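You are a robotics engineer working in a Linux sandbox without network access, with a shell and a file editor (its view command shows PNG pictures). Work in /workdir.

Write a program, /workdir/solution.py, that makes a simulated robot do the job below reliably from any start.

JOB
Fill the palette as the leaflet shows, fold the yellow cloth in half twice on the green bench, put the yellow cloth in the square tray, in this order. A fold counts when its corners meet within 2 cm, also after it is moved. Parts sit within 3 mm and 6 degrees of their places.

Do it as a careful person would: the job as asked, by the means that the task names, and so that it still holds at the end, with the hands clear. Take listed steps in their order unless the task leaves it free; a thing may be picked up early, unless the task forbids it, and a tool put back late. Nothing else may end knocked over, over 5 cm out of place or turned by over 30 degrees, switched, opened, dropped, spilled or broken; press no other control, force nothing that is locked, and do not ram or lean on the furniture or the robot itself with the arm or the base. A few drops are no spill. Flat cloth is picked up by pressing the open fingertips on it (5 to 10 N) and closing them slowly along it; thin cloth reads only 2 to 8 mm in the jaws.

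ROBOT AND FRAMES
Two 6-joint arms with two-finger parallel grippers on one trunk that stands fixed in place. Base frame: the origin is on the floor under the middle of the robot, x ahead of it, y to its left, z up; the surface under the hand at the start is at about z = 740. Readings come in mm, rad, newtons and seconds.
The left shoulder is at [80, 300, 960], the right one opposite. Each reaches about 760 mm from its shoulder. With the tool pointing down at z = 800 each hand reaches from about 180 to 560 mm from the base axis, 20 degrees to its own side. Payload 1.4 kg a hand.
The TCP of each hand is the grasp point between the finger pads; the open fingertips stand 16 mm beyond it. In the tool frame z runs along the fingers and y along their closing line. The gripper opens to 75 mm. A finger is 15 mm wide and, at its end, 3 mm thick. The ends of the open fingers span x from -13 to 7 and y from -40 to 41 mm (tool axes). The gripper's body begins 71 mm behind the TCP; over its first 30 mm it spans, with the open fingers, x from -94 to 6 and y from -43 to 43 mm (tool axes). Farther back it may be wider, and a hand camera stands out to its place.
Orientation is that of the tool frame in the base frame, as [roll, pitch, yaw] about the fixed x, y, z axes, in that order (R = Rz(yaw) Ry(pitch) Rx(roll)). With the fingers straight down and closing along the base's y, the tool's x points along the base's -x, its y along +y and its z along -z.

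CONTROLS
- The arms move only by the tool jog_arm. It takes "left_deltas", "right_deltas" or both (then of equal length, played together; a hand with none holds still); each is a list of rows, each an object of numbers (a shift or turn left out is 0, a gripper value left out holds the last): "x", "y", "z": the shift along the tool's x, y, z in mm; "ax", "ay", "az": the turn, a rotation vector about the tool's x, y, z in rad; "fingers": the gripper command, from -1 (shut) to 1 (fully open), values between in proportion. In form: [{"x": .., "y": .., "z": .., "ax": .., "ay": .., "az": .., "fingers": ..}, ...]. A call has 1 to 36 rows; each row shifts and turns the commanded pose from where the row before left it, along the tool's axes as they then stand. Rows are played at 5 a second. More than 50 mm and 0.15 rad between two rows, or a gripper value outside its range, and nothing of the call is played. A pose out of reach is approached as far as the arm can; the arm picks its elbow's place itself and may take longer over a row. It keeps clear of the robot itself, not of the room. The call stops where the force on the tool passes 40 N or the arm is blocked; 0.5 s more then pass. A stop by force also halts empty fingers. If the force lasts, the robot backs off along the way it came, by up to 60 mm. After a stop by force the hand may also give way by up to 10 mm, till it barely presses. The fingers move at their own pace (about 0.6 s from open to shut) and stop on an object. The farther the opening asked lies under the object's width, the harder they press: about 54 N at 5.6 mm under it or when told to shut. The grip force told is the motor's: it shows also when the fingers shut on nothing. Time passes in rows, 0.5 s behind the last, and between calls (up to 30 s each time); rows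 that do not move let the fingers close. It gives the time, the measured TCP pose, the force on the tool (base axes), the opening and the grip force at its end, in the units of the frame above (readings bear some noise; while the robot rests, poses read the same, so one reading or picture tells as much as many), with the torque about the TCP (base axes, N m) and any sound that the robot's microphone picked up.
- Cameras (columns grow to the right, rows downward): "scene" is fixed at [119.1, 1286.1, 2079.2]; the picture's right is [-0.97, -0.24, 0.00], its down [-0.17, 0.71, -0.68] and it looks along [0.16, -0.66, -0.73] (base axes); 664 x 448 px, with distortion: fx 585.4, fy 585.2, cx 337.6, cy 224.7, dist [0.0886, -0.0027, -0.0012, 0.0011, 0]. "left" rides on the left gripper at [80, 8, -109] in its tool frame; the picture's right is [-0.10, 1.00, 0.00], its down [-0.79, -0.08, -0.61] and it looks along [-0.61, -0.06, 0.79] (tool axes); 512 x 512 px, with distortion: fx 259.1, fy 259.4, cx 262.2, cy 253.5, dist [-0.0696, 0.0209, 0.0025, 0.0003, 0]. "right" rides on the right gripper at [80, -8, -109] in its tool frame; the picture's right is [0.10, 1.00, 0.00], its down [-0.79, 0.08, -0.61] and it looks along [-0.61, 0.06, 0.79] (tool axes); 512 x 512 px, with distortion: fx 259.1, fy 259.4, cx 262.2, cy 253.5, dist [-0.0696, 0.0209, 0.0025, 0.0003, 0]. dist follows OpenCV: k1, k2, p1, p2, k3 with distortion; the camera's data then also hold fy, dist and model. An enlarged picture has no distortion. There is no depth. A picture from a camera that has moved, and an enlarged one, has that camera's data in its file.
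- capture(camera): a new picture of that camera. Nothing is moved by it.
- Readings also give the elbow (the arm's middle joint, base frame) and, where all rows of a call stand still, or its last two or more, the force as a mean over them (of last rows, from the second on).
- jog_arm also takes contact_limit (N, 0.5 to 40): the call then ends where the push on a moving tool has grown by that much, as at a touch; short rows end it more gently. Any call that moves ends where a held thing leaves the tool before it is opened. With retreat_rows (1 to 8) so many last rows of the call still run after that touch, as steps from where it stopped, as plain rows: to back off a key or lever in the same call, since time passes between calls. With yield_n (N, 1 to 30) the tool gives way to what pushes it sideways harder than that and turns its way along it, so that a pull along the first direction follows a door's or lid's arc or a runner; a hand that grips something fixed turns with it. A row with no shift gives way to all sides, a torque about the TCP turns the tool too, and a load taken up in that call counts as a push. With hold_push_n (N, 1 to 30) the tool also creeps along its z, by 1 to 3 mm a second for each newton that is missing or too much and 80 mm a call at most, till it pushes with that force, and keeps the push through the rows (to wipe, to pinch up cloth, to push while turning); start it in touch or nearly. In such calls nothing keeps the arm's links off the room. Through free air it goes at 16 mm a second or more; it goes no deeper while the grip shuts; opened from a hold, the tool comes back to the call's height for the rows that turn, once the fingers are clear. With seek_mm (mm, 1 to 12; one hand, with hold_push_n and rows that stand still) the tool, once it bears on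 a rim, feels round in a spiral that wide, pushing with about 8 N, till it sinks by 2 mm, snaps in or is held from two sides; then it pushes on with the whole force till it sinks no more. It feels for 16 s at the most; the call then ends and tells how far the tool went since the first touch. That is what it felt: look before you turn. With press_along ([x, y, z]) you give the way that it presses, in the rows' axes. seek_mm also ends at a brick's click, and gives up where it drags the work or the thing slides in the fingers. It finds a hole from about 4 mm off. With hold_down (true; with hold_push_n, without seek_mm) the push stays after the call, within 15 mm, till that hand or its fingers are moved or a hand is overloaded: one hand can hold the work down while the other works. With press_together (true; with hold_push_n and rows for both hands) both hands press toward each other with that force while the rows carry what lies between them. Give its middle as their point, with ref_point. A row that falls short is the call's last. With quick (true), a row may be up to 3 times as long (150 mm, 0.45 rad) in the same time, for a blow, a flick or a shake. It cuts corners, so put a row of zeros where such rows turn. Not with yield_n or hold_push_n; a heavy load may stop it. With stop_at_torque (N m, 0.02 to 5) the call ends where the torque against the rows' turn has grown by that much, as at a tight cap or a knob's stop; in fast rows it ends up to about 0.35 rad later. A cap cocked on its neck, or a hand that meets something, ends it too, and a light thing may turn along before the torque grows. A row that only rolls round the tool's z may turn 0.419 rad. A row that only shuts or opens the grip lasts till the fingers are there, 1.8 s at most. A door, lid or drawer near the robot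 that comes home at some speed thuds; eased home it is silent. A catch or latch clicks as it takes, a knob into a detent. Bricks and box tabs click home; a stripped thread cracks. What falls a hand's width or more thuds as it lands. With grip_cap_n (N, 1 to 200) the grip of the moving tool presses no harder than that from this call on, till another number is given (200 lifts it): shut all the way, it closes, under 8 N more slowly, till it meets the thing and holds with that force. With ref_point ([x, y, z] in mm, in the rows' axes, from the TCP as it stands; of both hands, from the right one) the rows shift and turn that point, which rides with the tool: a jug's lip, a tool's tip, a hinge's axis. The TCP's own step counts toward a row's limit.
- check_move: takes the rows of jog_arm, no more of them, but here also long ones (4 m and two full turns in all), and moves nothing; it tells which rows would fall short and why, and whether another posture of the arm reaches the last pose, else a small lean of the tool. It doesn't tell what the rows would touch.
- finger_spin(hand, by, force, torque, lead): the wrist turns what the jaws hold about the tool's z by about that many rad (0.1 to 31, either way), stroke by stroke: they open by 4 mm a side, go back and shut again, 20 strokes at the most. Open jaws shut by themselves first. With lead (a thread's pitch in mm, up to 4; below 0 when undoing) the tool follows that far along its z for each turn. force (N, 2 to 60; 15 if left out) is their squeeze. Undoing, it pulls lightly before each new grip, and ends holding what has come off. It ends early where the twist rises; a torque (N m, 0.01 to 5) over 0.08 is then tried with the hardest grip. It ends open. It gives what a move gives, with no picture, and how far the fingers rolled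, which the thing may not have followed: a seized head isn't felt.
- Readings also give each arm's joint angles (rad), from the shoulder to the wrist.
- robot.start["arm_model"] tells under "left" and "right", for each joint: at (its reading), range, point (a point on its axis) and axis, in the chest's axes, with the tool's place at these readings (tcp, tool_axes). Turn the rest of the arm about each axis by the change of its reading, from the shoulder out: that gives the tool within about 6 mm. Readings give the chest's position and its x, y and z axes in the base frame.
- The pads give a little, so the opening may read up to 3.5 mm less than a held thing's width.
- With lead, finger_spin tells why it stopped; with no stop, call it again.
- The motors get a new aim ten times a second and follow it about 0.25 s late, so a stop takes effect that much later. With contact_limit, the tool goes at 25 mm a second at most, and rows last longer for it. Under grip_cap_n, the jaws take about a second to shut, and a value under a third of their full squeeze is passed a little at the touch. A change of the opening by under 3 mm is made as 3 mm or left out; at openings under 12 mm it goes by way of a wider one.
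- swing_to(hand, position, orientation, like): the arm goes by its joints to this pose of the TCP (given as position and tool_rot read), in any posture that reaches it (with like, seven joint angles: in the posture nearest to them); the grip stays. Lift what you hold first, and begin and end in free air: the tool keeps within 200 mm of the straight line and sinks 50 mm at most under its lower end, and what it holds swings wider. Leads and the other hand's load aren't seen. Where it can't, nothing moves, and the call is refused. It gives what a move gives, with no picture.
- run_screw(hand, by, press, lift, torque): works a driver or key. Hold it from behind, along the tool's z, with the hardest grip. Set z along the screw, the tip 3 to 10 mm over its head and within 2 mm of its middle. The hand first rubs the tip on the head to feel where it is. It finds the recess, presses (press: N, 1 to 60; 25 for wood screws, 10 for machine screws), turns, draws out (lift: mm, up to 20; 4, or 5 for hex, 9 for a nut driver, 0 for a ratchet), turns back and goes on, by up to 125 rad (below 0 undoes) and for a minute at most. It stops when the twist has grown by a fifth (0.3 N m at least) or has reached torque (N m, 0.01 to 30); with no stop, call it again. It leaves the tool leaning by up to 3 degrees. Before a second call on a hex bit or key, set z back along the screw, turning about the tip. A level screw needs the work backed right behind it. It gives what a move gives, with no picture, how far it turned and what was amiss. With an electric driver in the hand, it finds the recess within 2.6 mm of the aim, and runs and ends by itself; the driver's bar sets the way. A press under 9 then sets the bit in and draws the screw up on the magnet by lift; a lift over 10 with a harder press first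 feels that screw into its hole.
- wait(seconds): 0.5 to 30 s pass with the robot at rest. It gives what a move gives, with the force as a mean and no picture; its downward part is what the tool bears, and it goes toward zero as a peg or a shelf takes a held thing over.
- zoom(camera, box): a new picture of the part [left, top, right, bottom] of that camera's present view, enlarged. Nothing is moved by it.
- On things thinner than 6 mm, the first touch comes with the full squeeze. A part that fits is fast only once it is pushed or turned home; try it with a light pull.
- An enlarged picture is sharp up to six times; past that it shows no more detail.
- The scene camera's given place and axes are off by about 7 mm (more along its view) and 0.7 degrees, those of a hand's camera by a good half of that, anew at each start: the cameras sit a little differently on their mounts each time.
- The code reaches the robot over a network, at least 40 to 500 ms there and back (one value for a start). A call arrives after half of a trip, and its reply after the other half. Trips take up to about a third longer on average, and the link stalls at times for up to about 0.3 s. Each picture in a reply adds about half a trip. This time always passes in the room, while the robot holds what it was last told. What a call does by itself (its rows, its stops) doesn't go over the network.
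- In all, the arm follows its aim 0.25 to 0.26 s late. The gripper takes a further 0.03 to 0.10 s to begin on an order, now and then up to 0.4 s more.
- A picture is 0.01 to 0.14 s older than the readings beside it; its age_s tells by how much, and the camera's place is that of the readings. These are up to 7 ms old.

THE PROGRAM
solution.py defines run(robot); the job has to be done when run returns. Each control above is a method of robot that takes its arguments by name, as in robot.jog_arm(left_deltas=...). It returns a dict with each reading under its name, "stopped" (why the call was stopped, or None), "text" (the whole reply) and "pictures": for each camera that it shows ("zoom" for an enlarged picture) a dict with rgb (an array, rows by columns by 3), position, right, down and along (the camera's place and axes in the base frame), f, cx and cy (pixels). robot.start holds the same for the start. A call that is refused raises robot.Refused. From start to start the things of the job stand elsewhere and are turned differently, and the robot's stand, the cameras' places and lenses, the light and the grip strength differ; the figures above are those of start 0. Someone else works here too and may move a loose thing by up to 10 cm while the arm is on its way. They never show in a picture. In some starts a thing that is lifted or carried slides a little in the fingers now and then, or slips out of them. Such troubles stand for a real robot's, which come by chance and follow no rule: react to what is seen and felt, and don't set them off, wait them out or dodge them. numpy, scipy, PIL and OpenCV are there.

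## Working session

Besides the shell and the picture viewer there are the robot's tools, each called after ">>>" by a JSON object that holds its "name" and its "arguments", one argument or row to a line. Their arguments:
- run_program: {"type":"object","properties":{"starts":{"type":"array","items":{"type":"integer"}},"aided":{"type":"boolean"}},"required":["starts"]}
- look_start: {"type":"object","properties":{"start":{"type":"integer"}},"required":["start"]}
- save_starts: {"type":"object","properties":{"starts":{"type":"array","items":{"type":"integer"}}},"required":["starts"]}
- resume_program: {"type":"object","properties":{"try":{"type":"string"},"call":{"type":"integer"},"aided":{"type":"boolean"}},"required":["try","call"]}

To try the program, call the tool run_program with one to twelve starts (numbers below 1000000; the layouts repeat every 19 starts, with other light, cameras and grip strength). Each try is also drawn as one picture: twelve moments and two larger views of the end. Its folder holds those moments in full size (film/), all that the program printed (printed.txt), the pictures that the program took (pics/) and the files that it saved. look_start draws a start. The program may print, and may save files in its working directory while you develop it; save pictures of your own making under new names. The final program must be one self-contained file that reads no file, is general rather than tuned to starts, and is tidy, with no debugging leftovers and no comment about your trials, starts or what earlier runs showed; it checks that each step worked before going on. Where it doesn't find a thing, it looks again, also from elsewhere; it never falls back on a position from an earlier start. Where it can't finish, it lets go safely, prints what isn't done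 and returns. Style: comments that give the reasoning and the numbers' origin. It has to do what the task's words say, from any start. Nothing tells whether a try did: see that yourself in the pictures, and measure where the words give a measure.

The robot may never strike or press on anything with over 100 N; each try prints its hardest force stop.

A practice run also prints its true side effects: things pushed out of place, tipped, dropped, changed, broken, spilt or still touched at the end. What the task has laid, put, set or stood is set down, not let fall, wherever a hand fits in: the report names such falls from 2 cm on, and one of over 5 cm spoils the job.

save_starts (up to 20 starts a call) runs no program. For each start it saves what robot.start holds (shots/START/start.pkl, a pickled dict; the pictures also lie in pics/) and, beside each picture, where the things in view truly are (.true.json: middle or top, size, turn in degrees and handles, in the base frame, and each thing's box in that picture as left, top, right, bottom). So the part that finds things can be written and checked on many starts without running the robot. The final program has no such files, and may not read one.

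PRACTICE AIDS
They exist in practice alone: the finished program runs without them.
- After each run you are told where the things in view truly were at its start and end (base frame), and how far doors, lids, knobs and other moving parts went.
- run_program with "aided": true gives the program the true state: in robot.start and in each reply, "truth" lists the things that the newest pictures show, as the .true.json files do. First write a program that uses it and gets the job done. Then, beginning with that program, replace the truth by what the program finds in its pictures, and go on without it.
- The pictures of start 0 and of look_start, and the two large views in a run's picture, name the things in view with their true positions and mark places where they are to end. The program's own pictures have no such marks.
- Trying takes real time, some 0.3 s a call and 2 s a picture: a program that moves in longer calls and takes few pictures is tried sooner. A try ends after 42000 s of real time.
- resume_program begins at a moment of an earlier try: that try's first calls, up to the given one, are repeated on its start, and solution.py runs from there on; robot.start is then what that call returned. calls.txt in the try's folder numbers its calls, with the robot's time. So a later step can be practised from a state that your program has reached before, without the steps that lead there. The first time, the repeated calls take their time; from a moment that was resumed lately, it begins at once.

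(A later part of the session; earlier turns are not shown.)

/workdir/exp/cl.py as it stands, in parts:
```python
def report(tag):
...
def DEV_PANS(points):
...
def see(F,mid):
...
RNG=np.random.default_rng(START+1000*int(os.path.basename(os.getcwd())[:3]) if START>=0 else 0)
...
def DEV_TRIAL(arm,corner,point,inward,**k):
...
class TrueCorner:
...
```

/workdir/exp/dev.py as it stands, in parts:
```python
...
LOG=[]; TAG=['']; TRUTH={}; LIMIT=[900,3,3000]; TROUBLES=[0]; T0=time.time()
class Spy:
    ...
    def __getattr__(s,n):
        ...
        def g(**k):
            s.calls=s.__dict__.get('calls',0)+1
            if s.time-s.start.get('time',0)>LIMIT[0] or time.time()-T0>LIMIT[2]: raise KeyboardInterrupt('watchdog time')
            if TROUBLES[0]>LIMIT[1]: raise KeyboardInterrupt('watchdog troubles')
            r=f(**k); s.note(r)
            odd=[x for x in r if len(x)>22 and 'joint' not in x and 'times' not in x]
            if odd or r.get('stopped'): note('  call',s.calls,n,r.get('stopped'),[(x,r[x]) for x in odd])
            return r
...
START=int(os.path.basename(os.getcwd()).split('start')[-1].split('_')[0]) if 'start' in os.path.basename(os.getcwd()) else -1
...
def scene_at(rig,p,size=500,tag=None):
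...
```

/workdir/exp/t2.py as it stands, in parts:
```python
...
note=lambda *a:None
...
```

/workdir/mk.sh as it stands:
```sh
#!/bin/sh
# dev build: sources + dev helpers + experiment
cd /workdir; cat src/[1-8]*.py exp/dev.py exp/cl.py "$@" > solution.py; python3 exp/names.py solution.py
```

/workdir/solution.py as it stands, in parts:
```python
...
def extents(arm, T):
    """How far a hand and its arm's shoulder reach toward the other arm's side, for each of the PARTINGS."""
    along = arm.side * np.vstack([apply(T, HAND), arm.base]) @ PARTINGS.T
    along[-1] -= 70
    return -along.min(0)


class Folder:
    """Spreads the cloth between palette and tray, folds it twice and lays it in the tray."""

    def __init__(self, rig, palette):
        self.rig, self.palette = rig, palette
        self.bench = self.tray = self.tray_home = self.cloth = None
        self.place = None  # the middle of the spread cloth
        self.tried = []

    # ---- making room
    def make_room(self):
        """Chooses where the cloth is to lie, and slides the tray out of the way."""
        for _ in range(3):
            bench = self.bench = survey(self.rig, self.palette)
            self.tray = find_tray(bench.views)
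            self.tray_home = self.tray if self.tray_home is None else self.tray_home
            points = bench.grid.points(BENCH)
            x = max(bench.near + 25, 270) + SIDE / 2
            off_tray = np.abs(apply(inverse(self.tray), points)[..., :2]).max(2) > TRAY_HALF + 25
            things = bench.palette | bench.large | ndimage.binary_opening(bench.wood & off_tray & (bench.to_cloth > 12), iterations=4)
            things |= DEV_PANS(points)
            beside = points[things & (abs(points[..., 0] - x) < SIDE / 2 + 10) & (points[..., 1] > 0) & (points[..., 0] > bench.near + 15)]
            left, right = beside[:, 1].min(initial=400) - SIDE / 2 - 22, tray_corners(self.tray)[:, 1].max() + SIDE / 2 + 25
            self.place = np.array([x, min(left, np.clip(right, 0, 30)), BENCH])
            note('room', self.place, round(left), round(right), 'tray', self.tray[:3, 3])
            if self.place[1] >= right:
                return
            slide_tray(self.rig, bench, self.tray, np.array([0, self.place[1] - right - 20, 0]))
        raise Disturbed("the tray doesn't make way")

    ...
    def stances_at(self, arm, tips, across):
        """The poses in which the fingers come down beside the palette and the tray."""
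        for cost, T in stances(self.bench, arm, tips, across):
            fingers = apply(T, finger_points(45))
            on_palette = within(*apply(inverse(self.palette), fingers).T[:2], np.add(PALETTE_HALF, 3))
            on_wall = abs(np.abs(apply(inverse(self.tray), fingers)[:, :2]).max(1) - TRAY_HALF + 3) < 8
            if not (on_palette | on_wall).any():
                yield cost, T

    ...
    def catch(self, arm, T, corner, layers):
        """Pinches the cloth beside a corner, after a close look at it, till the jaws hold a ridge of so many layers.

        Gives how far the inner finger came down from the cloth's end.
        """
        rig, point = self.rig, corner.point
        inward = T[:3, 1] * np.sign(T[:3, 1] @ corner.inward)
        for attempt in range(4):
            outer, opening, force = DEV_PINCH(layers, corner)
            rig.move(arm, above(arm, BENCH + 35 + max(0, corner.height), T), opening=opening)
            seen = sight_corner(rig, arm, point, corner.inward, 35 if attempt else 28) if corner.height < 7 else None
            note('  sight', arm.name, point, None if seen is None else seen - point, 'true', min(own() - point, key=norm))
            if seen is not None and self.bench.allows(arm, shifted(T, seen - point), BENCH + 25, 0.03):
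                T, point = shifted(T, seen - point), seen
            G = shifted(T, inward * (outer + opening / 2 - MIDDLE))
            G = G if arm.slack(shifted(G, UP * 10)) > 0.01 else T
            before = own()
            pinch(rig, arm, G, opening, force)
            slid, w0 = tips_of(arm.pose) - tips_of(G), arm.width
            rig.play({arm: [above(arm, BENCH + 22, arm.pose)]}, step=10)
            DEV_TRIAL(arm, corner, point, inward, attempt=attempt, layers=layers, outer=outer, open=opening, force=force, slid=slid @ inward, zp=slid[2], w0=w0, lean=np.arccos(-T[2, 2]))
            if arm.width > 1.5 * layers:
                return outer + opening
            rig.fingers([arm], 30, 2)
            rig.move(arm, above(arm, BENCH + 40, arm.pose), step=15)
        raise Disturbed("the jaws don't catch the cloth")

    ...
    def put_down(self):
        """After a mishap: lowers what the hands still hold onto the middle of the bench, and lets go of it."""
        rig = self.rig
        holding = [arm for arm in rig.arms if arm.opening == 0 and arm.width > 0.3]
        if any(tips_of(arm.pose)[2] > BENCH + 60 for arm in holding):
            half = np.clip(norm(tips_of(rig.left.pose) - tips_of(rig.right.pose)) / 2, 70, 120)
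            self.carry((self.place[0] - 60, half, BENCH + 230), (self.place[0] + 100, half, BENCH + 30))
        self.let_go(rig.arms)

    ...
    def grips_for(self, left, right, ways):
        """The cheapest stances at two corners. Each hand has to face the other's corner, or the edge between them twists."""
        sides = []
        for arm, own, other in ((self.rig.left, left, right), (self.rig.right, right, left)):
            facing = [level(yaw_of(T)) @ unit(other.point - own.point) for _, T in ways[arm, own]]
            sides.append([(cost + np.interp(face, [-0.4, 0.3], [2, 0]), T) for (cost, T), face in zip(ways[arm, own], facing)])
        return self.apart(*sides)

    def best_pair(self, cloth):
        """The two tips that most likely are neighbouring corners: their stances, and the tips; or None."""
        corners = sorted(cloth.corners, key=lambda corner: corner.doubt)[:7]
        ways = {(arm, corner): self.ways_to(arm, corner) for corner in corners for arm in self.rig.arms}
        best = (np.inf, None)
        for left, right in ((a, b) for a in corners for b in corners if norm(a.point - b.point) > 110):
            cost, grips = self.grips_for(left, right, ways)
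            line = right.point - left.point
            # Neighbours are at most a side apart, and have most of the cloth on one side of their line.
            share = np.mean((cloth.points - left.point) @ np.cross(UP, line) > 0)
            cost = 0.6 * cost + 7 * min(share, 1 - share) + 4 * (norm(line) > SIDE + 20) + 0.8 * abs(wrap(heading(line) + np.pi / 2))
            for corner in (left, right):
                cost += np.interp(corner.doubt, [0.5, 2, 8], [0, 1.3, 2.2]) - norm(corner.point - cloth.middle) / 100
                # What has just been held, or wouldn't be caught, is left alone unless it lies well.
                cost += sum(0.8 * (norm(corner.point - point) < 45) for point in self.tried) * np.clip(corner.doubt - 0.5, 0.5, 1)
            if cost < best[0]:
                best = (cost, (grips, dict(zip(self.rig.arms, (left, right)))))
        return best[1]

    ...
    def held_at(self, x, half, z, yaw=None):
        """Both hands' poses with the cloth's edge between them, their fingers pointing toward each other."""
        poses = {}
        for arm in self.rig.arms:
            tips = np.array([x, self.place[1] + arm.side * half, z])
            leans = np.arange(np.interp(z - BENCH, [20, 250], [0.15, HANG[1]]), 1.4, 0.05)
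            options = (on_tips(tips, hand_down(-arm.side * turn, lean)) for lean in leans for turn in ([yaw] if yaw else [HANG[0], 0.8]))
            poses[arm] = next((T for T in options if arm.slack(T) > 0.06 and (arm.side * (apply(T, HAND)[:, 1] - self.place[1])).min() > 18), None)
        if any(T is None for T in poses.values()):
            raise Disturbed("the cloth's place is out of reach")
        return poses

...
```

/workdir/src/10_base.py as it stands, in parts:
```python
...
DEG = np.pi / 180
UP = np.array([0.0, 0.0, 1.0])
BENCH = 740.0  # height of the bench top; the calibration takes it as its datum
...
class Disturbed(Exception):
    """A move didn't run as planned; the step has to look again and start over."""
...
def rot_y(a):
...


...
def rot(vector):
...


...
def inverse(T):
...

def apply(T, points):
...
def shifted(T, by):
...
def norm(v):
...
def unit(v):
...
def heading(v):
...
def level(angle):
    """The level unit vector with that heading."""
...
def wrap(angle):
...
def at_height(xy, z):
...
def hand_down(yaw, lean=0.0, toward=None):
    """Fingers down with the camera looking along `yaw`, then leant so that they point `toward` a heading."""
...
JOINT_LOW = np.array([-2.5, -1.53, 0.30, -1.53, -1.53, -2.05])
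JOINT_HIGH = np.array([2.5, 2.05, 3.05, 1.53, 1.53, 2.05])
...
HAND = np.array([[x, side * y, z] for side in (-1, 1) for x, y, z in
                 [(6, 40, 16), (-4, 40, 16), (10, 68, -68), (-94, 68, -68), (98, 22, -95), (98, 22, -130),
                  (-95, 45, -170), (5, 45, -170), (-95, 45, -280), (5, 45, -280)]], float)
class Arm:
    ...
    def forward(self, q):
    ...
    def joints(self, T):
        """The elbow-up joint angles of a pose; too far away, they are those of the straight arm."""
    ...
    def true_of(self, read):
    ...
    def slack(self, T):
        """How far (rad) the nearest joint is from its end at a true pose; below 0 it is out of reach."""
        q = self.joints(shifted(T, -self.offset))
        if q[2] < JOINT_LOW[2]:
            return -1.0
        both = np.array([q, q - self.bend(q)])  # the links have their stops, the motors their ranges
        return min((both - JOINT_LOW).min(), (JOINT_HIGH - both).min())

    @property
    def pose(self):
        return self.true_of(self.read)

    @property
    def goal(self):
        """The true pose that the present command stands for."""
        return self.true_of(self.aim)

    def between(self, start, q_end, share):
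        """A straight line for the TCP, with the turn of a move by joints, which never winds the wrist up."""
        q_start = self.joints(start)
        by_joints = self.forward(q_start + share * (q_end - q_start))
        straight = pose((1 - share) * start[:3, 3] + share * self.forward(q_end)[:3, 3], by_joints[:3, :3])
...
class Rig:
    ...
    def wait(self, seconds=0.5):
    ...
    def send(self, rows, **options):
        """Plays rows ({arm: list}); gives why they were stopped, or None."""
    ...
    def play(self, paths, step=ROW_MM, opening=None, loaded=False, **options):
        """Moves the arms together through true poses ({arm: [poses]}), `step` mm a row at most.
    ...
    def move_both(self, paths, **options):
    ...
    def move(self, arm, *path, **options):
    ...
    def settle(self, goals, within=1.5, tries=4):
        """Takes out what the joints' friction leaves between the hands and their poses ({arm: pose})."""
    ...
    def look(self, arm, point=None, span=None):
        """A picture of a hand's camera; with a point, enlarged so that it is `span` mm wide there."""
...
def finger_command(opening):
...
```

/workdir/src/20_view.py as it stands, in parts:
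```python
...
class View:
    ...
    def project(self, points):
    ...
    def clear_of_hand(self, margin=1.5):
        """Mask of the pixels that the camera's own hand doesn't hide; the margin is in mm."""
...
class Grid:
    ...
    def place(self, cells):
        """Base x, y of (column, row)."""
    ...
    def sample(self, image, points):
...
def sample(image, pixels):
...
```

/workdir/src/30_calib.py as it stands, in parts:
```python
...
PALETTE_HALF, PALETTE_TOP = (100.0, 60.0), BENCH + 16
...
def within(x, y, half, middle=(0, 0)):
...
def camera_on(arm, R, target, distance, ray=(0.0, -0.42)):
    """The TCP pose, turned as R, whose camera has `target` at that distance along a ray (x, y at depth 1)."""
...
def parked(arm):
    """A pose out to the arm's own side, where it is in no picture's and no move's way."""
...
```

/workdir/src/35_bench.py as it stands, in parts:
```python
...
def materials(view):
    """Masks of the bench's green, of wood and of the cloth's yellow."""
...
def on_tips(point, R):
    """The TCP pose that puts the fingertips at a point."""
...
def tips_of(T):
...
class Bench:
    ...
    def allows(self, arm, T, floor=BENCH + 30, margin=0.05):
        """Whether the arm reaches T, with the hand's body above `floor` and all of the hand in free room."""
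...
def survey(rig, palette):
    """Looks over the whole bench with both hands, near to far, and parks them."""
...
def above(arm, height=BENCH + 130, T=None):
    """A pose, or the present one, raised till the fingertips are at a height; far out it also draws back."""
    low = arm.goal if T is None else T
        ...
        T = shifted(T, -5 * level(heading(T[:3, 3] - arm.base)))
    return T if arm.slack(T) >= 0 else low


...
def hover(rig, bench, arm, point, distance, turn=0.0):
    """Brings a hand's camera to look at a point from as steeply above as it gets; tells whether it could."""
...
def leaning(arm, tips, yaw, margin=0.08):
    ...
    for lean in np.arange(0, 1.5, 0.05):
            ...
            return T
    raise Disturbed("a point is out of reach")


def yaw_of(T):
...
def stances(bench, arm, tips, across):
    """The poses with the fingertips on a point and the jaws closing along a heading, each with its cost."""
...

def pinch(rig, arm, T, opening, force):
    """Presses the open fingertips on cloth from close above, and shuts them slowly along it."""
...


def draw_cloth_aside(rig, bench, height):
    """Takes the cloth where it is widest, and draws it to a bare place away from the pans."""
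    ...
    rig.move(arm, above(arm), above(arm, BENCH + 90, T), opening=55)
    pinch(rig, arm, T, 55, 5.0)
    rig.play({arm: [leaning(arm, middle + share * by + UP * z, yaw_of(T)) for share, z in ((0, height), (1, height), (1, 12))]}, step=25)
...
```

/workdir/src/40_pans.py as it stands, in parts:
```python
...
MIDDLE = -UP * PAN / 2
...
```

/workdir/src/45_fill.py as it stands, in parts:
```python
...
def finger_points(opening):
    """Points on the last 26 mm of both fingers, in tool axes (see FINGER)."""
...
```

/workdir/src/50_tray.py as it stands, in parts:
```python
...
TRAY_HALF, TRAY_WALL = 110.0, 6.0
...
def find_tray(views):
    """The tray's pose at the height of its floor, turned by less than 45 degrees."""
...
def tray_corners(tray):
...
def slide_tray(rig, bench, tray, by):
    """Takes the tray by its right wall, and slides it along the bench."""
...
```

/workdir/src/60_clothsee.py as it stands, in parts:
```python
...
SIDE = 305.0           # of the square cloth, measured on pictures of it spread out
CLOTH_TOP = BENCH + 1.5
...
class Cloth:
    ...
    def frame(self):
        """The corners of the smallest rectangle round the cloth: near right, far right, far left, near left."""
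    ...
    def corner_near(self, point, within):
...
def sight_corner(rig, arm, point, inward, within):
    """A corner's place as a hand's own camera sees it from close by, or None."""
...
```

```bash
cd /workdir; python3 - <<'E'
import re
p='src/10_base.py'; s=open(p).read()
s=s.replace('''    @property
    def pose(self):
        return self.true_of(self.read)

    @property
    def goal''','''    def within_reach(self, T):
        """A waypoint in free air, or the nearest that the joints allow."""
        if self.slack(T) > 0.02:
            return T
        q = np.clip(self.joints(shifted(T, -self.offset)), JOINT_LOW + 0.12, JOINT_HIGH - 0.12)
        return shifted(self.forward(q), self.offset)

    @property
    def pose(self):
        return self.true_of(self.read)

    @property
    def goal''',1)
open(p,'w').write(s)
p='src/35_bench.py'; s=open(p).read()
s=s.replace("    return T if arm.slack(T) >= 0 else low\n","    return T if arm.slack(T) >= 0 else arm.within_reach(low)\n")
a=s.index('def pinch('); b=s.index('def draw_cloth_aside')
s=s[:a]+'''def pinch(rig, grips, opening, force):
    """Presses the open fingertips on cloth ({arm: pose}) from close above, and shuts them slowly along it."""
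    over = {arm: shifted(T, UP * 10) for arm, T in grips.items()}
    rig.move_both({arm: [T] for arm, T in over.items()}, step=20, opening=opening)
    rig.settle(over, 1.5, 3)
    rig.play({arm: [shifted(T, -UP * 2)] for arm, T in grips.items()}, step=6)
    # The soft joints take two seconds to build up the push. The jaws shut by 4 mm a row, since they mangle steps under 3 mm.
    rows = [{"fingers": finger_command(w)} for w in [opening] * 9 + [*np.linspace(opening, 0, int(opening / 4) + 1), 0]]
    down = unit(sum(T[:3, :3].T @ -UP for T in grips.values()))
    rig.send({arm: rows for arm in grips}, hold_push_n=force, press_along=[float(v) for v in down])
    for arm in grips:
        arm.opening, arm.aim = 0, arm.read


'''+s[b:]
s=s.replace("pinch(rig, arm, T, 55, 5.0)","pinch(rig, {arm: T}, 55, 5.0)")
open(p,'w').write(s)
E
grep -n "pinch(" src/*.py | grep -v "^src/70"
cat >> src/60_clothsee.py <<'E'


def ends_of_cloth(view, middle, way, band):
    """How far the cloth reaches from a point against and along a level direction, judged within a band across it."""
    yellow = materials(view)[2]
    labels, _ = ndimage.label(yellow)
    yellow &= (np.bincount(labels.ravel()) > 2000)[labels]
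    clear = view.clear_of_hand(3)
    out, aside = np.arange(45, 215, 0.5), np.arange(*band, 2.0)
    lengths = []
    for sign in (-1, 1):
        points = at_height(middle, CLOTH_TOP) + aside[:, None, None] * np.cross(UP, way) + sign * out[:, None] * way
        pixels = view.project(points)
        last = ((sample(yellow, pixels) > 0.5) * np.arange(len(out))).max(1)
        beyond = pixels[np.arange(len(aside)), np.minimum(last + 8, len(out) - 1)]
        seen = (last > 0) & view.inside(beyond) & (sample(clear, beyond) > 0.9)
        if seen.mean() < 0.4:
            return None
        # Where the edge waves it stands higher and seems farther out, so the line keeps to the inner side.
        terms, ends, weights = np.column_stack([np.ones(seen.sum()), aside[seen]]), out[last[seen]], np.ones(seen.sum())
        for _ in range(30):
            line = np.linalg.lstsq(terms * weights[:, None], ends * weights, rcond=None)[0]
            miss = ends - terms @ line
            weights = np.sqrt(np.where(miss > 0, 0.35, 0.65) / np.maximum(abs(miss), 0.5))
        lengths.append(line[0])
    return lengths
E
cat > src/70_fold.py <<'E'


# ------------------------------------------------------------------ spreading and folding the cloth

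PRESS = 7.0  # N, within the 5 to 10 that flat cloth needs
# At a tip of the cloth the outer finger stands on the bench beyond it and ploughs it into the jaws.
TIP_OPENING, TIP_MIDDLE = 42.0, 15.0
HIGH = BENCH + SIDE + 5  # where the hands hold a hanging cloth
PARTINGS = np.array([level(angle) for angle in np.pi / 2 + np.arange(-1.2, 1.21, 0.15)])
# More lean toward the other hand, lean away from the robot, and the share of the turn that is given up.
EASINGS = sorted(((lean, out, back) for lean in np.arange(0, 0.8, 0.1) for out in np.arange(0, 1.0, 0.1) for back in (0, 0.5, 1)),
                 key=lambda easing: easing[0] + easing[1] + 0.3 * easing[2])


def extents(arm, T):
    """How far a hand and its arm's shoulder reach toward the other arm's side, for each of the PARTINGS."""
    along = arm.side * np.vstack([apply(T, HAND), arm.base]) @ PARTINGS.T
    along[-1] -= 70
    return -along.min(0)


class Folder:
    """Spreads the cloth between palette and tray, folds it twice and lays it in the tray."""

    def __init__(self, rig, palette):
        self.rig, self.palette = rig, palette
        self.bench = self.tray = self.tray_home = self.cloth = None
        self.place = None  # the middle of the spread cloth
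        self.tried = []

    # ---- making room

    def make_room(self):
        """Chooses where the cloth is to lie, and slides the tray out of the way."""
        for _ in range(3):
            bench = self.bench = survey(self.rig, self.palette)
            self.tray = find_tray(bench.views)
            self.tray_home = self.tray if self.tray_home is None else self.tray_home
            points = bench.grid.points(BENCH)
            x = max(bench.near + 35, 280) + SIDE / 2
            off_tray = np.abs(apply(inverse(self.tray), points)[..., :2]).max(2) > TRAY_HALF + 25
            things = bench.palette | bench.large | ndimage.binary_opening(bench.wood & off_tray & (bench.to_cloth > 12), iterations=4)
            things |= DEV_PANS(points)
            beside = points[things & (abs(points[..., 0] - x) < SIDE / 2 + 10) & (points[..., 1] > 0) & (points[..., 0] > bench.near + 15)]
            left, right = beside[:, 1].min(initial=400) - SIDE / 2 - 25, tray_corners(self.tray)[:, 1].max() + SIDE / 2 + 35
            self.place = np.array([x, min(left, np.clip(right, 0, 20)), BENCH])
            note('room', self.place, round(left), round(right), 'tray', self.tray[:3, 3])
            if self.place[1] >= right:
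                return
            slide_tray(self.rig, bench, self.tray, np.array([0, self.place[1] - right - 20, 0]))
        raise Disturbed("the tray doesn't make way")

    # ---- taking hold

    def stances_at(self, arm, tips, across):
        """The poses in which the fingers come down beside the palette and the tray."""
        for cost, T in stances(self.bench, arm, tips, across):
            fingers = apply(T, finger_points(TIP_OPENING))
            on_palette = within(*apply(inverse(self.palette), fingers).T[:2], np.add(PALETTE_HALF, 3))
            on_wall = abs(np.abs(apply(inverse(self.tray), fingers)[:, :2]).max(1) - TRAY_HALF + 3) < 8
            if not (on_palette | on_wall).any():
                yield cost, T

    def apart(self, lefts, rights, gap=35):
        """Of stances for the two hands, the cheapest pair that leaves a gap between them: (cost, {arm: pose})."""
        if not lefts or not rights:
            return np.inf, None
        reach = [np.array([extents(arm, T) for _, T in each]) for arm, each in zip(self.rig.arms, (lefts, rights))]
        cost = np.add.outer([c for c, _ in lefts], [c for c, _ in rights])
        cost[(reach[0][:, None] + reach[1][None]).min(2) > -gap] = np.inf
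        i, j = np.unravel_index(cost.argmin(), cost.shape)
        return cost[i, j], dict(zip(self.rig.arms, (lefts[i][1], rights[j][1])))

    def catch(self, arm, T, corner):
        """Pinches a tip of the cloth, after a close look at it, till the jaws hold it."""
        rig, other, point = self.rig, self.rig.other(arm), corner.point
        for attempt in range(4):
            if (extents(arm, T) + extents(other, other.pose)).min() > -10:
                raise Disturbed("the hands are in each other's way")
            rig.move(arm, above(arm, BENCH + 35 + max(0, corner.height), T), opening=TIP_OPENING)
            seen = sight_corner(rig, arm, point, corner.inward, 35 if attempt else 28) if corner.height < 7 else None
            note('  sight', arm.name, point, None if seen is None else seen - point, 'true', min(own() - point, key=norm))
            if seen is not None and self.bench.allows(arm, shifted(T, seen - point), BENCH + 25, 0.03):
                T, point = shifted(T, seen - point), seen
            pinch(rig, {arm: T}, TIP_OPENING, PRESS)
            slid, w0 = tips_of(arm.pose) - tips_of(T), arm.width
            rig.play({arm: [above(arm, BENCH + 22, arm.pose)]}, step=10)
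            DEV_TRIAL(arm, corner, point, corner.inward, attempt=attempt, layers=1, outer=-6, open=42, force=PRESS, slid=slid @ corner.inward, zp=slid[2], w0=w0, lean=np.arccos(-T[2, 2]))
            if arm.width > 1.2:
                return
            rig.fingers([arm], 30, 2)
            rig.move(arm, above(arm, BENCH + 40, arm.pose), step=15)
        raise Disturbed("the jaws don't catch the cloth")

    def come_over(self, grips, opening):
        """Brings the hands from their own sides to 7 cm over poses ({arm: pose})."""
        wide = {arm: arm.within_reach(shifted(T, [0, arm.side * 50, 110])) for arm, T in grips.items()}
        self.rig.move_both({arm: [above(arm), wide[arm], above(arm, BENCH + 70, T)] for arm, T in grips.items()}, opening=opening)

    def take(self, grips, corners):
        """Pinches the cloth at poses ({arm: pose}) on corners ({arm: Corner})."""
        self.come_over(grips, TIP_OPENING)
        for arm in sorted(grips, key=lambda arm: corners[arm].doubt):
            self.catch(arm, grips[arm], corners[arm])

    def let_go(self, arms):
        self.rig.fingers(arms, 30, 2)
        self.rig.move_both({arm: [above(arm, tips_of(arm.pose)[2] + 45, arm.pose)] for arm in arms}, step=20)

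    def put_down(self):
        """After a mishap: lowers what the hands still hold onto the middle of the bench, and lets go of it."""
        rig = self.rig
        holding = [arm for arm in rig.arms if arm.opening == 0 and arm.width > 0.3]
        if any(tips_of(arm.pose)[2] > BENCH + 60 for arm in holding):
            half = np.clip(self.span() / 2, 70, 120)
            self.carry((self.place[0] - 60, half, BENCH + 230), (self.place[0] + 100, half, BENCH + 30))
        self.let_go(rig.arms)

    def span(self):
        return norm(tips_of(self.rig.left.pose) - tips_of(self.rig.right.pose))

    def held_at(self, x, half, z, lean=0.4, turn=0.0):
        """Both hands' poses with the cloth between them; they face each other, but for a turn away from the robot."""
        poses = {}
        for arm in self.rig.arms:
            tips = np.array([x, self.place[1] + arm.side * half, z])
            options = (on_tips(tips, rot_y(-out) @ hand_down(-arm.side * (np.pi / 2 - turn * (1 - back)), lean + more)) for more, out, back in EASINGS)
            poses[arm] = next((T for T in options if self.bench.allows(arm, T, BENCH + 38, 0.06)
                               and (arm.side * (apply(T, HAND)[:, 1] - self.place[1])).min() > 18), None)
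        if any(T is None for T in poses.values()):
            raise Disturbed("the cloth's place is out of reach")
        return poses

    def carry(self, *stations, step=25):
        stations = [self.held_at(*station) for station in stations]
        self.rig.move_both({arm: [poses[arm] for poses in stations] for arm in self.rig.arms}, step=step, loaded=True)
        if min(arm.width for arm in self.rig.arms) < 0.3:
            note('   slipped', [arm.width for arm in self.rig.arms])

    # ---- spreading

    def ways_to(self, arm, corner, turns=(0, 0.4, -0.4, 0.8, -0.8)):
        return [(cost + 0.9 * abs(turn), T) for turn in turns
                for cost, T in self.stances_at(arm, corner.point + corner.inward * TIP_MIDDLE, heading(corner.inward) + turn)]

    def grips_for(self, left, right, ways):
        """The cheapest stances at two corners. Each hand has to face the other's corner, or the edge between them twists."""
        sides = []
        for arm, own, other in ((self.rig.left, left, right), (self.rig.right, right, left)):
            facing = [level(yaw_of(T)) @ unit(other.point - own.point) for _, T in ways[arm, own]]
            sides.append([(cost + np.interp(face, [-0.4, 0.3], [2, 0]), T) for (cost, T), face in zip(ways[arm, own], facing)])
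        return self.apart(*sides)

    def best_pair(self, cloth):
        """The two tips that most likely are neighbouring corners: their stances, and the tips; or None."""
        corners = sorted(cloth.corners, key=lambda corner: corner.doubt)[:7]
        ways = {(arm, corner): self.ways_to(arm, corner) for corner in corners for arm in self.rig.arms}
        best = (np.inf, None)
        for left, right in ((a, b) for a in corners for b in corners if norm(a.point - b.point) > 110):
            cost, grips = self.grips_for(left, right, ways)
            line = right.point - left.point
            # Neighbours are at most a side apart, and have most of the cloth on one side of their line.
            share = np.mean((cloth.points - left.point) @ np.cross(UP, line) > 0)
            cost = 0.6 * cost + 7 * min(share, 1 - share) + 4 * (norm(line) > SIDE + 20) + 0.8 * abs(wrap(heading(line) + np.pi / 2))
            for corner in (left, right):
                cost += np.interp(corner.doubt, [0.5, 2, 8], [0, 1.3, 2.2]) - norm(corner.point - cloth.middle) / 100
                # What has just been held, or wouldn't be caught, is left alone unless it lies well.
                cost += sum(0.8 * (norm(corner.point - point) < 45) for point in self.tried) * np.clip(corner.doubt - 0.5, 0.5, 1)
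            if cost < best[0]:
                best = (cost, (grips, dict(zip(self.rig.arms, (left, right)))))
        return best[1]

    def spread(self, grips, corners):
        """Hangs the cloth from two tips, draws it taut and lays it out."""
        rig = self.rig
        self.take(grips, corners)
        # The corners only fall flat if the cloth trails on the side of the fingers that stood on it.
        inner = [arm.side * np.sign(T[:3, 1] @ corners[arm].inward) for arm, T in grips.items()]
        way = -1 if min(inner) > 0 else 1

        def at(along):
            return self.place[0] + way * (along - SIDE / 2)

        half, middle = np.clip(self.span() / 2 - 8, 60, 115), np.mean([tips_of(arm.pose) for arm in rig.arms], axis=0)
        rig.move_both({arm: [above(arm, BENCH + 70, arm.pose)] for arm in rig.arms}, step=25)
        self.carry((np.clip(middle[0], 330, 480), half, BENCH + 190), (at(50), half, HIGH, 0.7), step=35)
        # The joints give about 1.5 mm a newton, so hands that stay 5 mm behind pull with some 3 N.
        while half - self.span() / 2 < 5.5 and half < 150:
            half += 13
            self.carry((at(50), half, HIGH, 0.7))
            note('   stretch', round(half), round(self.span() / 2, 1))
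        half = self.span() / 2
        report('  hang'); note('  half', round(half), 'way', way, inner); scene_at(rig, np.array([at(50), self.place[1], BENCH + 170]), 520)
        self.carry((at(-20), half, HIGH, 0.7), (at(-5), half, HIGH - 22, 0.7), (at(120), half, HIGH - 145, 0.6),
                   (at(225), half, BENCH + 65, 0.35, 0.4 * way), (at(280), half - 1, BENCH + 20, 0.15, 0.75 * way), step=30)
        self.tried = [tips_of(arm.pose) + [15 * way, arm.side * 15, -20] for arm in rig.arms]
        report('  laid'); note('   tips', [tips_of(arm.pose) for arm in rig.arms])
        self.let_go(rig.arms)

    # ---- folding

    def off_middle(self, arm, T, way, band):
        """How far along `way` the middle between the cloth's two ends lies from the fingertips' place at a pose."""
        ends = ends_of_cloth(self.rig.look(arm), tips_of(T), way, band)
        note('   ends', arm.name, None if ends is None else np.array(ends), 'true', DEV_ENDS(arm, T, way), 'log', len(LOG) - 1)
        return None if ends is None else (ends[1] - ends[0]) / 2

    def pinch_middle(self, grips, way, bands, layers):
        """Pinches up a ridge that halves the cloth along `way`, at poses ({arm: pose}), and checks both halves' lengths."""
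        rig = self.rig
        opening, force = DEV_MIDDLE(layers)
        self.come_over(grips, opening)
        wanting = dict(grips)
        for attempt in range(5):
            for arm, T in wanting.items():
                wanting[arm] = shifted(T, way * np.clip(self.off_middle(arm, T, way, bands[arm]) or 0, -40, 40))
            pinch(rig, {arm: shifted(T, UP * 1.5 * layers) for arm, T in wanting.items()}, opening, force)
            slid = {arm: tips_of(arm.pose) - tips_of(T) for arm, T in wanting.items()}; w0 = {arm: arm.width for arm in wanting}
            rig.play({arm: [above(arm, BENCH + 35, arm.pose)] for arm in wanting}, step=12)
            for arm, T in list(wanting.items()):
                off = self.off_middle(arm, arm.pose, way, bands[arm])
                note('  MIDDLE', layers, arm.name, attempt, opening, force, 'slid', slid[arm], 'w', w0[arm], arm.width, 'off', off and round(off, 1))
                if arm.width > 1.4 * layers and (attempt > 2 or abs(off or 0) < 3.5 + attempt):
                    del wanting[arm]
                else:
                    # A new pinch beside the old crease isn't drawn into it.
                    wanting[arm] = shifted(T, level(yaw_of(T)) * (16 if layers == 1 else 16 * (-1) ** attempt * (attempt + 1)) * (arm.width > 0.5))
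            if not wanting:
                return
            rig.play({arm: [shifted(arm.pose, UP * (BENCH + 14 - tips_of(arm.pose)[2]))] for arm in wanting}, step=12)
            rig.fingers(list(wanting), opening, 2)
            rig.move_both({arm: [above(arm, BENCH + 70, arm.pose), above(arm, BENCH + 70, T)] for arm, T in wanting.items()}, step=25)
        raise Disturbed("the jaws don't catch the cloth")

    def fold_once(self, frame):
        """Lifts the flat cloth by the middles of its left and right edges, and lays it down doubled."""
        rig = self.rig
        ends = {rig.left: (frame[2] + frame[3]) / 2, rig.right: (frame[0] + frame[1]) / 2}
        leftward = unit(ends[rig.left] - ends[rig.right])
        grips = {arm: on_tips(end - arm.side * leftward * DEV_INSET(), hand_down(heading(-arm.side * leftward), 0.1)) for arm, end in ends.items()}
        self.pinch_middle(grips, np.cross(leftward, UP), {rig.left: (-200, -5), rig.right: (5, 200)}, 1)
        half, end = self.span() / 2 + 1, self.place[0] - 10
        rig.move_both({arm: [above(arm, BENCH + 110, arm.pose)] for arm in rig.arms}, step=25)
        for trial in range(3):
            self.carry((end - 30, half, BENCH + 160, 0.1), (end - 166, half, BENCH + 160, 0.1))
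            report('  hang'); trial or scene_at(rig, np.array([end - 166, self.place[1], BENCH + 90]), 420)
            self.carry(*[(end - back, half, BENCH + up, 0.1) for back, up in LAYING], step=DEV_SPEED(trial))
            report('  laid'); note('   log', len(LOG)); [rig.look(arm) for arm in rig.arms]
            if DEV_GOOD(1): break
        self.let_go(rig.arms)

    def trailing(self, tips, way, pitch):
        """The right hand's pose with its fingertips at a point, drawing the cloth along `way`."""
        arm = self.rig.right
        for lean in np.arange(0, 1.0, 0.05):
            T = on_tips(tips, hand_down(heading(way) + np.pi / 2, lean, heading(tips - arm.base)))
            T = on_tips(tips, rot(np.cross(UP, way) * pitch) @ T[:3, :3])
            if arm.slack(T) > 0.06:
                return T
        raise Disturbed("a point is out of reach")

    def fold_again(self, frame):
        """Lifts the doubled cloth by its middle, and lays it down in front of the tray with the new fold toward it."""
        rig, arm = self.rig, self.rig.right
        rightward = unit(frame[0] + frame[1] - frame[2] - frame[3])
        middle = frame.mean(0) + np.cross(UP, rightward) * DEV_BIAS()
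        rig.move(rig.left, above(rig.left), parked(rig.left))
        self.pinch_middle({arm: self.trailing(middle, rightward, 0)}, rightward, {arm: (-50, 50)}, 2)
        way = -self.tray[:3, 1]
        end = at_height(self.tray[:3, 3] - way * (TRAY_HALF + 75), BENCH)
        rig.move(arm, self.trailing(at_height(tips_of(arm.pose), BENCH + 160), rightward, 0), step=25)
        pitch = DEV_PITCH()
        for trial in range(3):
            rig.move(arm, self.trailing(end - way * 60 + UP * 165, way, 0), self.trailing(end - way * 166 + UP * 165, way, 0), step=25)
            report('  hang'); trial or (scene_at(rig, tips_of(arm.pose) - UP * 70, 380), DEV_SIDE_LOOK(rig, tips_of(arm.pose) - UP * 80))
            rig.move(arm, *[self.trailing(end - way * back + UP * (up + 3), way, pitch * (1 - up / 145)) for back, up in LAYING], step=DEV_SPEED(trial))
            report('  laid'); note('   log', len(LOG)); rig.look(arm)
            if DEV_GOOD(2): break
        self.let_go([arm])

    def put_in_tray(self, frame):
        """Takes the folded cloth by its last fold, and draws it over the tray's wall."""
        rig, arm = self.rig, self.rig.right
        ahead = unit(frame[0] + frame[1] - frame[2] - frame[3])
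        edge = (frame[0] + frame[1]) / 2
        for attempt in range(4):
            inside, opening, tilt, least = DEV_EDGE(attempt)
            T = self.trailing(edge - ahead * inside + UP * 8, ahead, -tilt)
            rig.move(arm, above(arm, BENCH + 70), above(arm, BENCH + 70, T), opening=opening)
            pinch(rig, {arm: T}, opening, PRESS)
            note('  EDGE', inside, opening, tilt, 'slid', tips_of(arm.pose) - tips_of(T), 'w', arm.width); report('  pinched'); rig.look(arm)
            if arm.width > least:
                break
            self.let_go([arm])
        way, start, high = -self.tray[:3, 1], tips_of(arm.pose), DEV_HIGH()
        end = self.tray[:3, 3] + way * (76 - inside - 3)
        wall = at_height(self.tray[:3, 3] - way * TRAY_HALF, BENCH + high)
        rig.move(arm, self.trailing(at_height(start + ahead * 15, BENCH + 60), ahead, 0.2), self.trailing(wall, way, 0.4), step=20)
        report('  wall'); scene_at(rig, tips_of(arm.pose) - UP * 40, 420)
        rig.move(arm, self.trailing(at_height(end - way * (high - 20), BENCH + high), way, 0.4), self.trailing(end + UP * 20, way, 0.3), step=22)
        report('  laid'); rig.look(arm)
        self.let_go([arm])


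LAYING = ((146, 145), (101, 120), (36, 60), (0, 18))
E
cat > exp/e14.py <<'E'
ORDER=[0,2,3,7,9,10,13,14,16,17,19,21]; N=ORDER.index(START) if START in ORDER else 0
def DEV_ENDS(arm,T,way):
    C=own()-tips_of(T); a=C@way; s=C@np.cross(UP,way); o=[]
    for sg in (-1,1):
        I=np.argsort(-sg*a)[:2]
        if abs(s[I[0]]-s[I[1]])>150: o.append(sg*np.polyval(np.polyfit(s[I],a[I],1),0))
        else: o+=list(sg*a[I])
    return np.array(o)
def DEV_MIDDLE(layers): return float(RNG.choice([40,52])),float(RNG.choice([6,9]))
INSET=[20,35][N%2]
def DEV_INSET(): return INSET
def DEV_SPEED(trial): return [22,40][(trial+N//2)%2]
def DEV_GOOD(k):
    C=own(); D=sorted(norm(C[i]-C[j]) for i in range(4) for j in range(i))
    return D[1]<15 if k==1 else D[-1]<18
def DEV_BIAS(): return [0,-20][(N//2)%2]
def DEV_PITCH(): return [0,0.5][(N//3)%2]
def DEV_EDGE(attempt): return [(12,50,0.12,2.8),(36,46,0,5.5)][(N+attempt//2)%2]
def DEV_HIGH(): return [70,110][(N//2)%2]
def DEV_SIDE_LOOK(rig,p):
    L=rig.left; T=camera_on(L,hand_down(-1.2,0.45),p,330,(0,0))
    if L.slack(T)>0.05: rig.move(L,T); rig.look(L,p,300); rig.move(L,parked(L))
def flat(F):
    c=F.cloth; f=c.frame(); S=norm(f-np.roll(f,1,0)); C=own(); E=norm(C-np.roll(C,1,0))
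    return S.min()>285 and S.max()<335 and c.area>0.85*SIDE**2 and np.sort(E)[1]>270 and abs(wrap(heading(f[1]-f[0])))<0.35
def main(rig,pal):
    LIMIT[:]=[480,4,3000]; F=Folder(rig,pal); L,R=rig.arms
    if START>=19:
        t=time.time(); [rig.wait(30) for _ in range(10)]; LIMIT[0]+=300; note('waited',time.time()-t); LIMIT[2]+=400
    TAG[0]='room'; F.make_room()
    mid=F.bench.grid.points(BENCH)[F.bench.cloth].mean(0)
    for k in range(4):
        TAG[0]=f'spread{k}'; see(F,mid); mid=F.place; c={}
        if flat(F): break
        if k==3: print('not flat'); return
        try:
            g=None
            if k==0:
                l,r=[F.cloth.corner_near(at_height(p,BENCH),14) or TrueCorner(p,F.cloth.middle) for p in own()[[3,2]]]
                cost,g=F.grips_for(l,r,{(a,x):F.ways_to(a,x) for a,x in ((L,l),(R,r))}); c={L:l,R:r}; note('32 cost',cost)
                if cost>4: g=None
            if g is None: g,c=F.best_pair(F.cloth)
            note('PAIR',[x.point[:2] for x in c.values()],[round(yaw_of(T)/DEG) for T in g.values()])
            F.spread(g,c)
        except Disturbed as e: note('TROUBLE',e); F.tried+=[x.point for x in c.values()]; F.put_down()
    TAG[0]='fold1'; F.fold_once(F.cloth.frame())
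    c=see(F,F.place-[70,0,0]); D=report('FOLD1'); print('rounds',k,'fold1',np.round(D[:2]))
    if D[1]>45: return
    TAG[0]='fold2'; F.fold_again(c.frame())
    c=see(F,tips_of(R.pose)+[0,60,0]); D=report('FOLD2'); print('fold2',np.round(D[-1]))
    if D[-1]>70: return
    TAG[0]='tray'; rig.move(L,above(L),parked(L)); F.put_in_tray(c.frame())
    rig.move(R,above(R)); hover(rig,F.bench,R,F.tray[:3,3],330); rig.look(R,F.tray[:3,3],300); print('tray',np.round(report('TRAY')[-1]))
E
python3 - <<'E'
p='/workdir/exp/dev.py'; s=open(p).read()
s=s.replace("            r=f(**k); s.note(r)\n","            r=f(**k); s.note(r)\n            if 'time' in r and 'yellow cloth' in TRUTH: print(s.calls,TAG[0],r['time'],r['left_position'],r['right_position'],r['left_gripper_width'],r['right_gripper_width'],r['left_ft_force'][2],r['right_ft_force'][2],TRUTH['yellow cloth']['own_corners'],file=open('trace.txt','a'))\n")
open(p,'w').write(s)
E
./mk.sh exp/e14.py; cat exp/t2.py; cat exp/off.py
```

```text
src/35_bench.py:149:def pinch(rig, grips, opening, force):
src/35_bench.py:182:    pinch(rig, {arm: T}, 55, 5.0)
names ok
exec(open('/workdir/exp/off.py').read())
import re
note=lambda *a:None
class FR: pass
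for s in (0,2,3,9,13,16,17,14,19):
    L,S=load(f'021_start{s}'); txt=open(f'/workdir/runs/021_start{s}/notes.txt').read()
    ns=list(map(int,re.findall(r' log (\d+) t',txt))); cal=pickle.load(open(f'/workdir/cal/{s}.pkl','rb'))
    A={l['cam']:mkarm(l) for l in L[:2]}; rig=FR(); rig.left,rig.right=A['left'],A['right']; rig.arms=(rig.left,rig.right)
    F=Folder(rig,cal['pal']); F.bench=Bench([mkview(l,A[l['cam']]) for l in L[ns[0]-10:ns[0]-4]],cal['pal']); F.tray=find_tray(F.bench.views); F.place=np.array([422,0,740.])
    for n in ns:
        t=time.time(); c=Cloth([mkview(l,A[l['cam']]) for l in L[n-4:n]]); oc=np.array(L[n-1]['truth']['yellow cloth']['own_corners'])
        near=F.near_pair(c); g,k=near or F.best_pair(c)
        print(s,n,'NEAR' if near else '',[(int(norm(oc-x.point).argmin()),int(norm(oc-x.point).min()),round(x.doubt,1)) for x in k.values()],[round(yaw_of(T)/DEG) for T in g.values()],round(time.time()-t,1))
for HANG[:] in ([0.8,0.45],[1.25,0.65]):
  for y in (-80,0,30):
    F.place[1]=y
    for st in [(310,60,HIGH),(310,160,HIGH),(245,125,HIGH),(245,70,HIGH),(420,110,930),(550,125,762),(550,65,762),(465,125,840,1.5),(425,125,848,1.8),(375,125,825,2.1),(335,124,785,2.3)]:
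        try: P=F.held_at(*st); print([(round(yaw_of(T),1),round(np.arccos(-T[2,2]),2)) for T in P.values()][0],end='')
        except Disturbed: print(' FAIL',st,end='')
    print()
"offline helpers"
import sys,glob,os
sys.path.insert(0,'/workdir/exp'); from sheet import sheet
for f in sorted(glob.glob('/workdir/src/[1-8]*.py')): exec(compile(open(f).read(),f,'exec'))
import pickle,time
np.set_printoptions(precision=1,suppress=True,linewidth=200)
def load(run):
    run=run if os.path.exists(run) else '/workdir/runs/'+run
    L=pickle.load(open(f'{run}/log.pkl','rb')); S=pickle.load(open(f'{run}/state.pkl','rb')); return L,S
_st=pickle.load(open('/workdir/shots/0/start.pkl','rb'))
def mkarm(l):
    a=Arm(l['cam'],_st); a.given_mount=l['given']; e=np.r_[l['errors'],np.zeros(len(USUAL_ERRORS)-len(l['errors']))]; a.set_errors(e); a.white_balance=l['wb']; return a
def mkview(l,a=None):
    a=a or mkarm(l); a.read=l['read']; a.width=l['width']; return View(l['pic'],a)
def bgr(v): return np.ascontiguousarray(v.colour.clip(0,255).astype('u1')[:,:,::-1])
def truth_pose(t): return pose(t['centre'],rot_z(t['yaw']*DEG))
```

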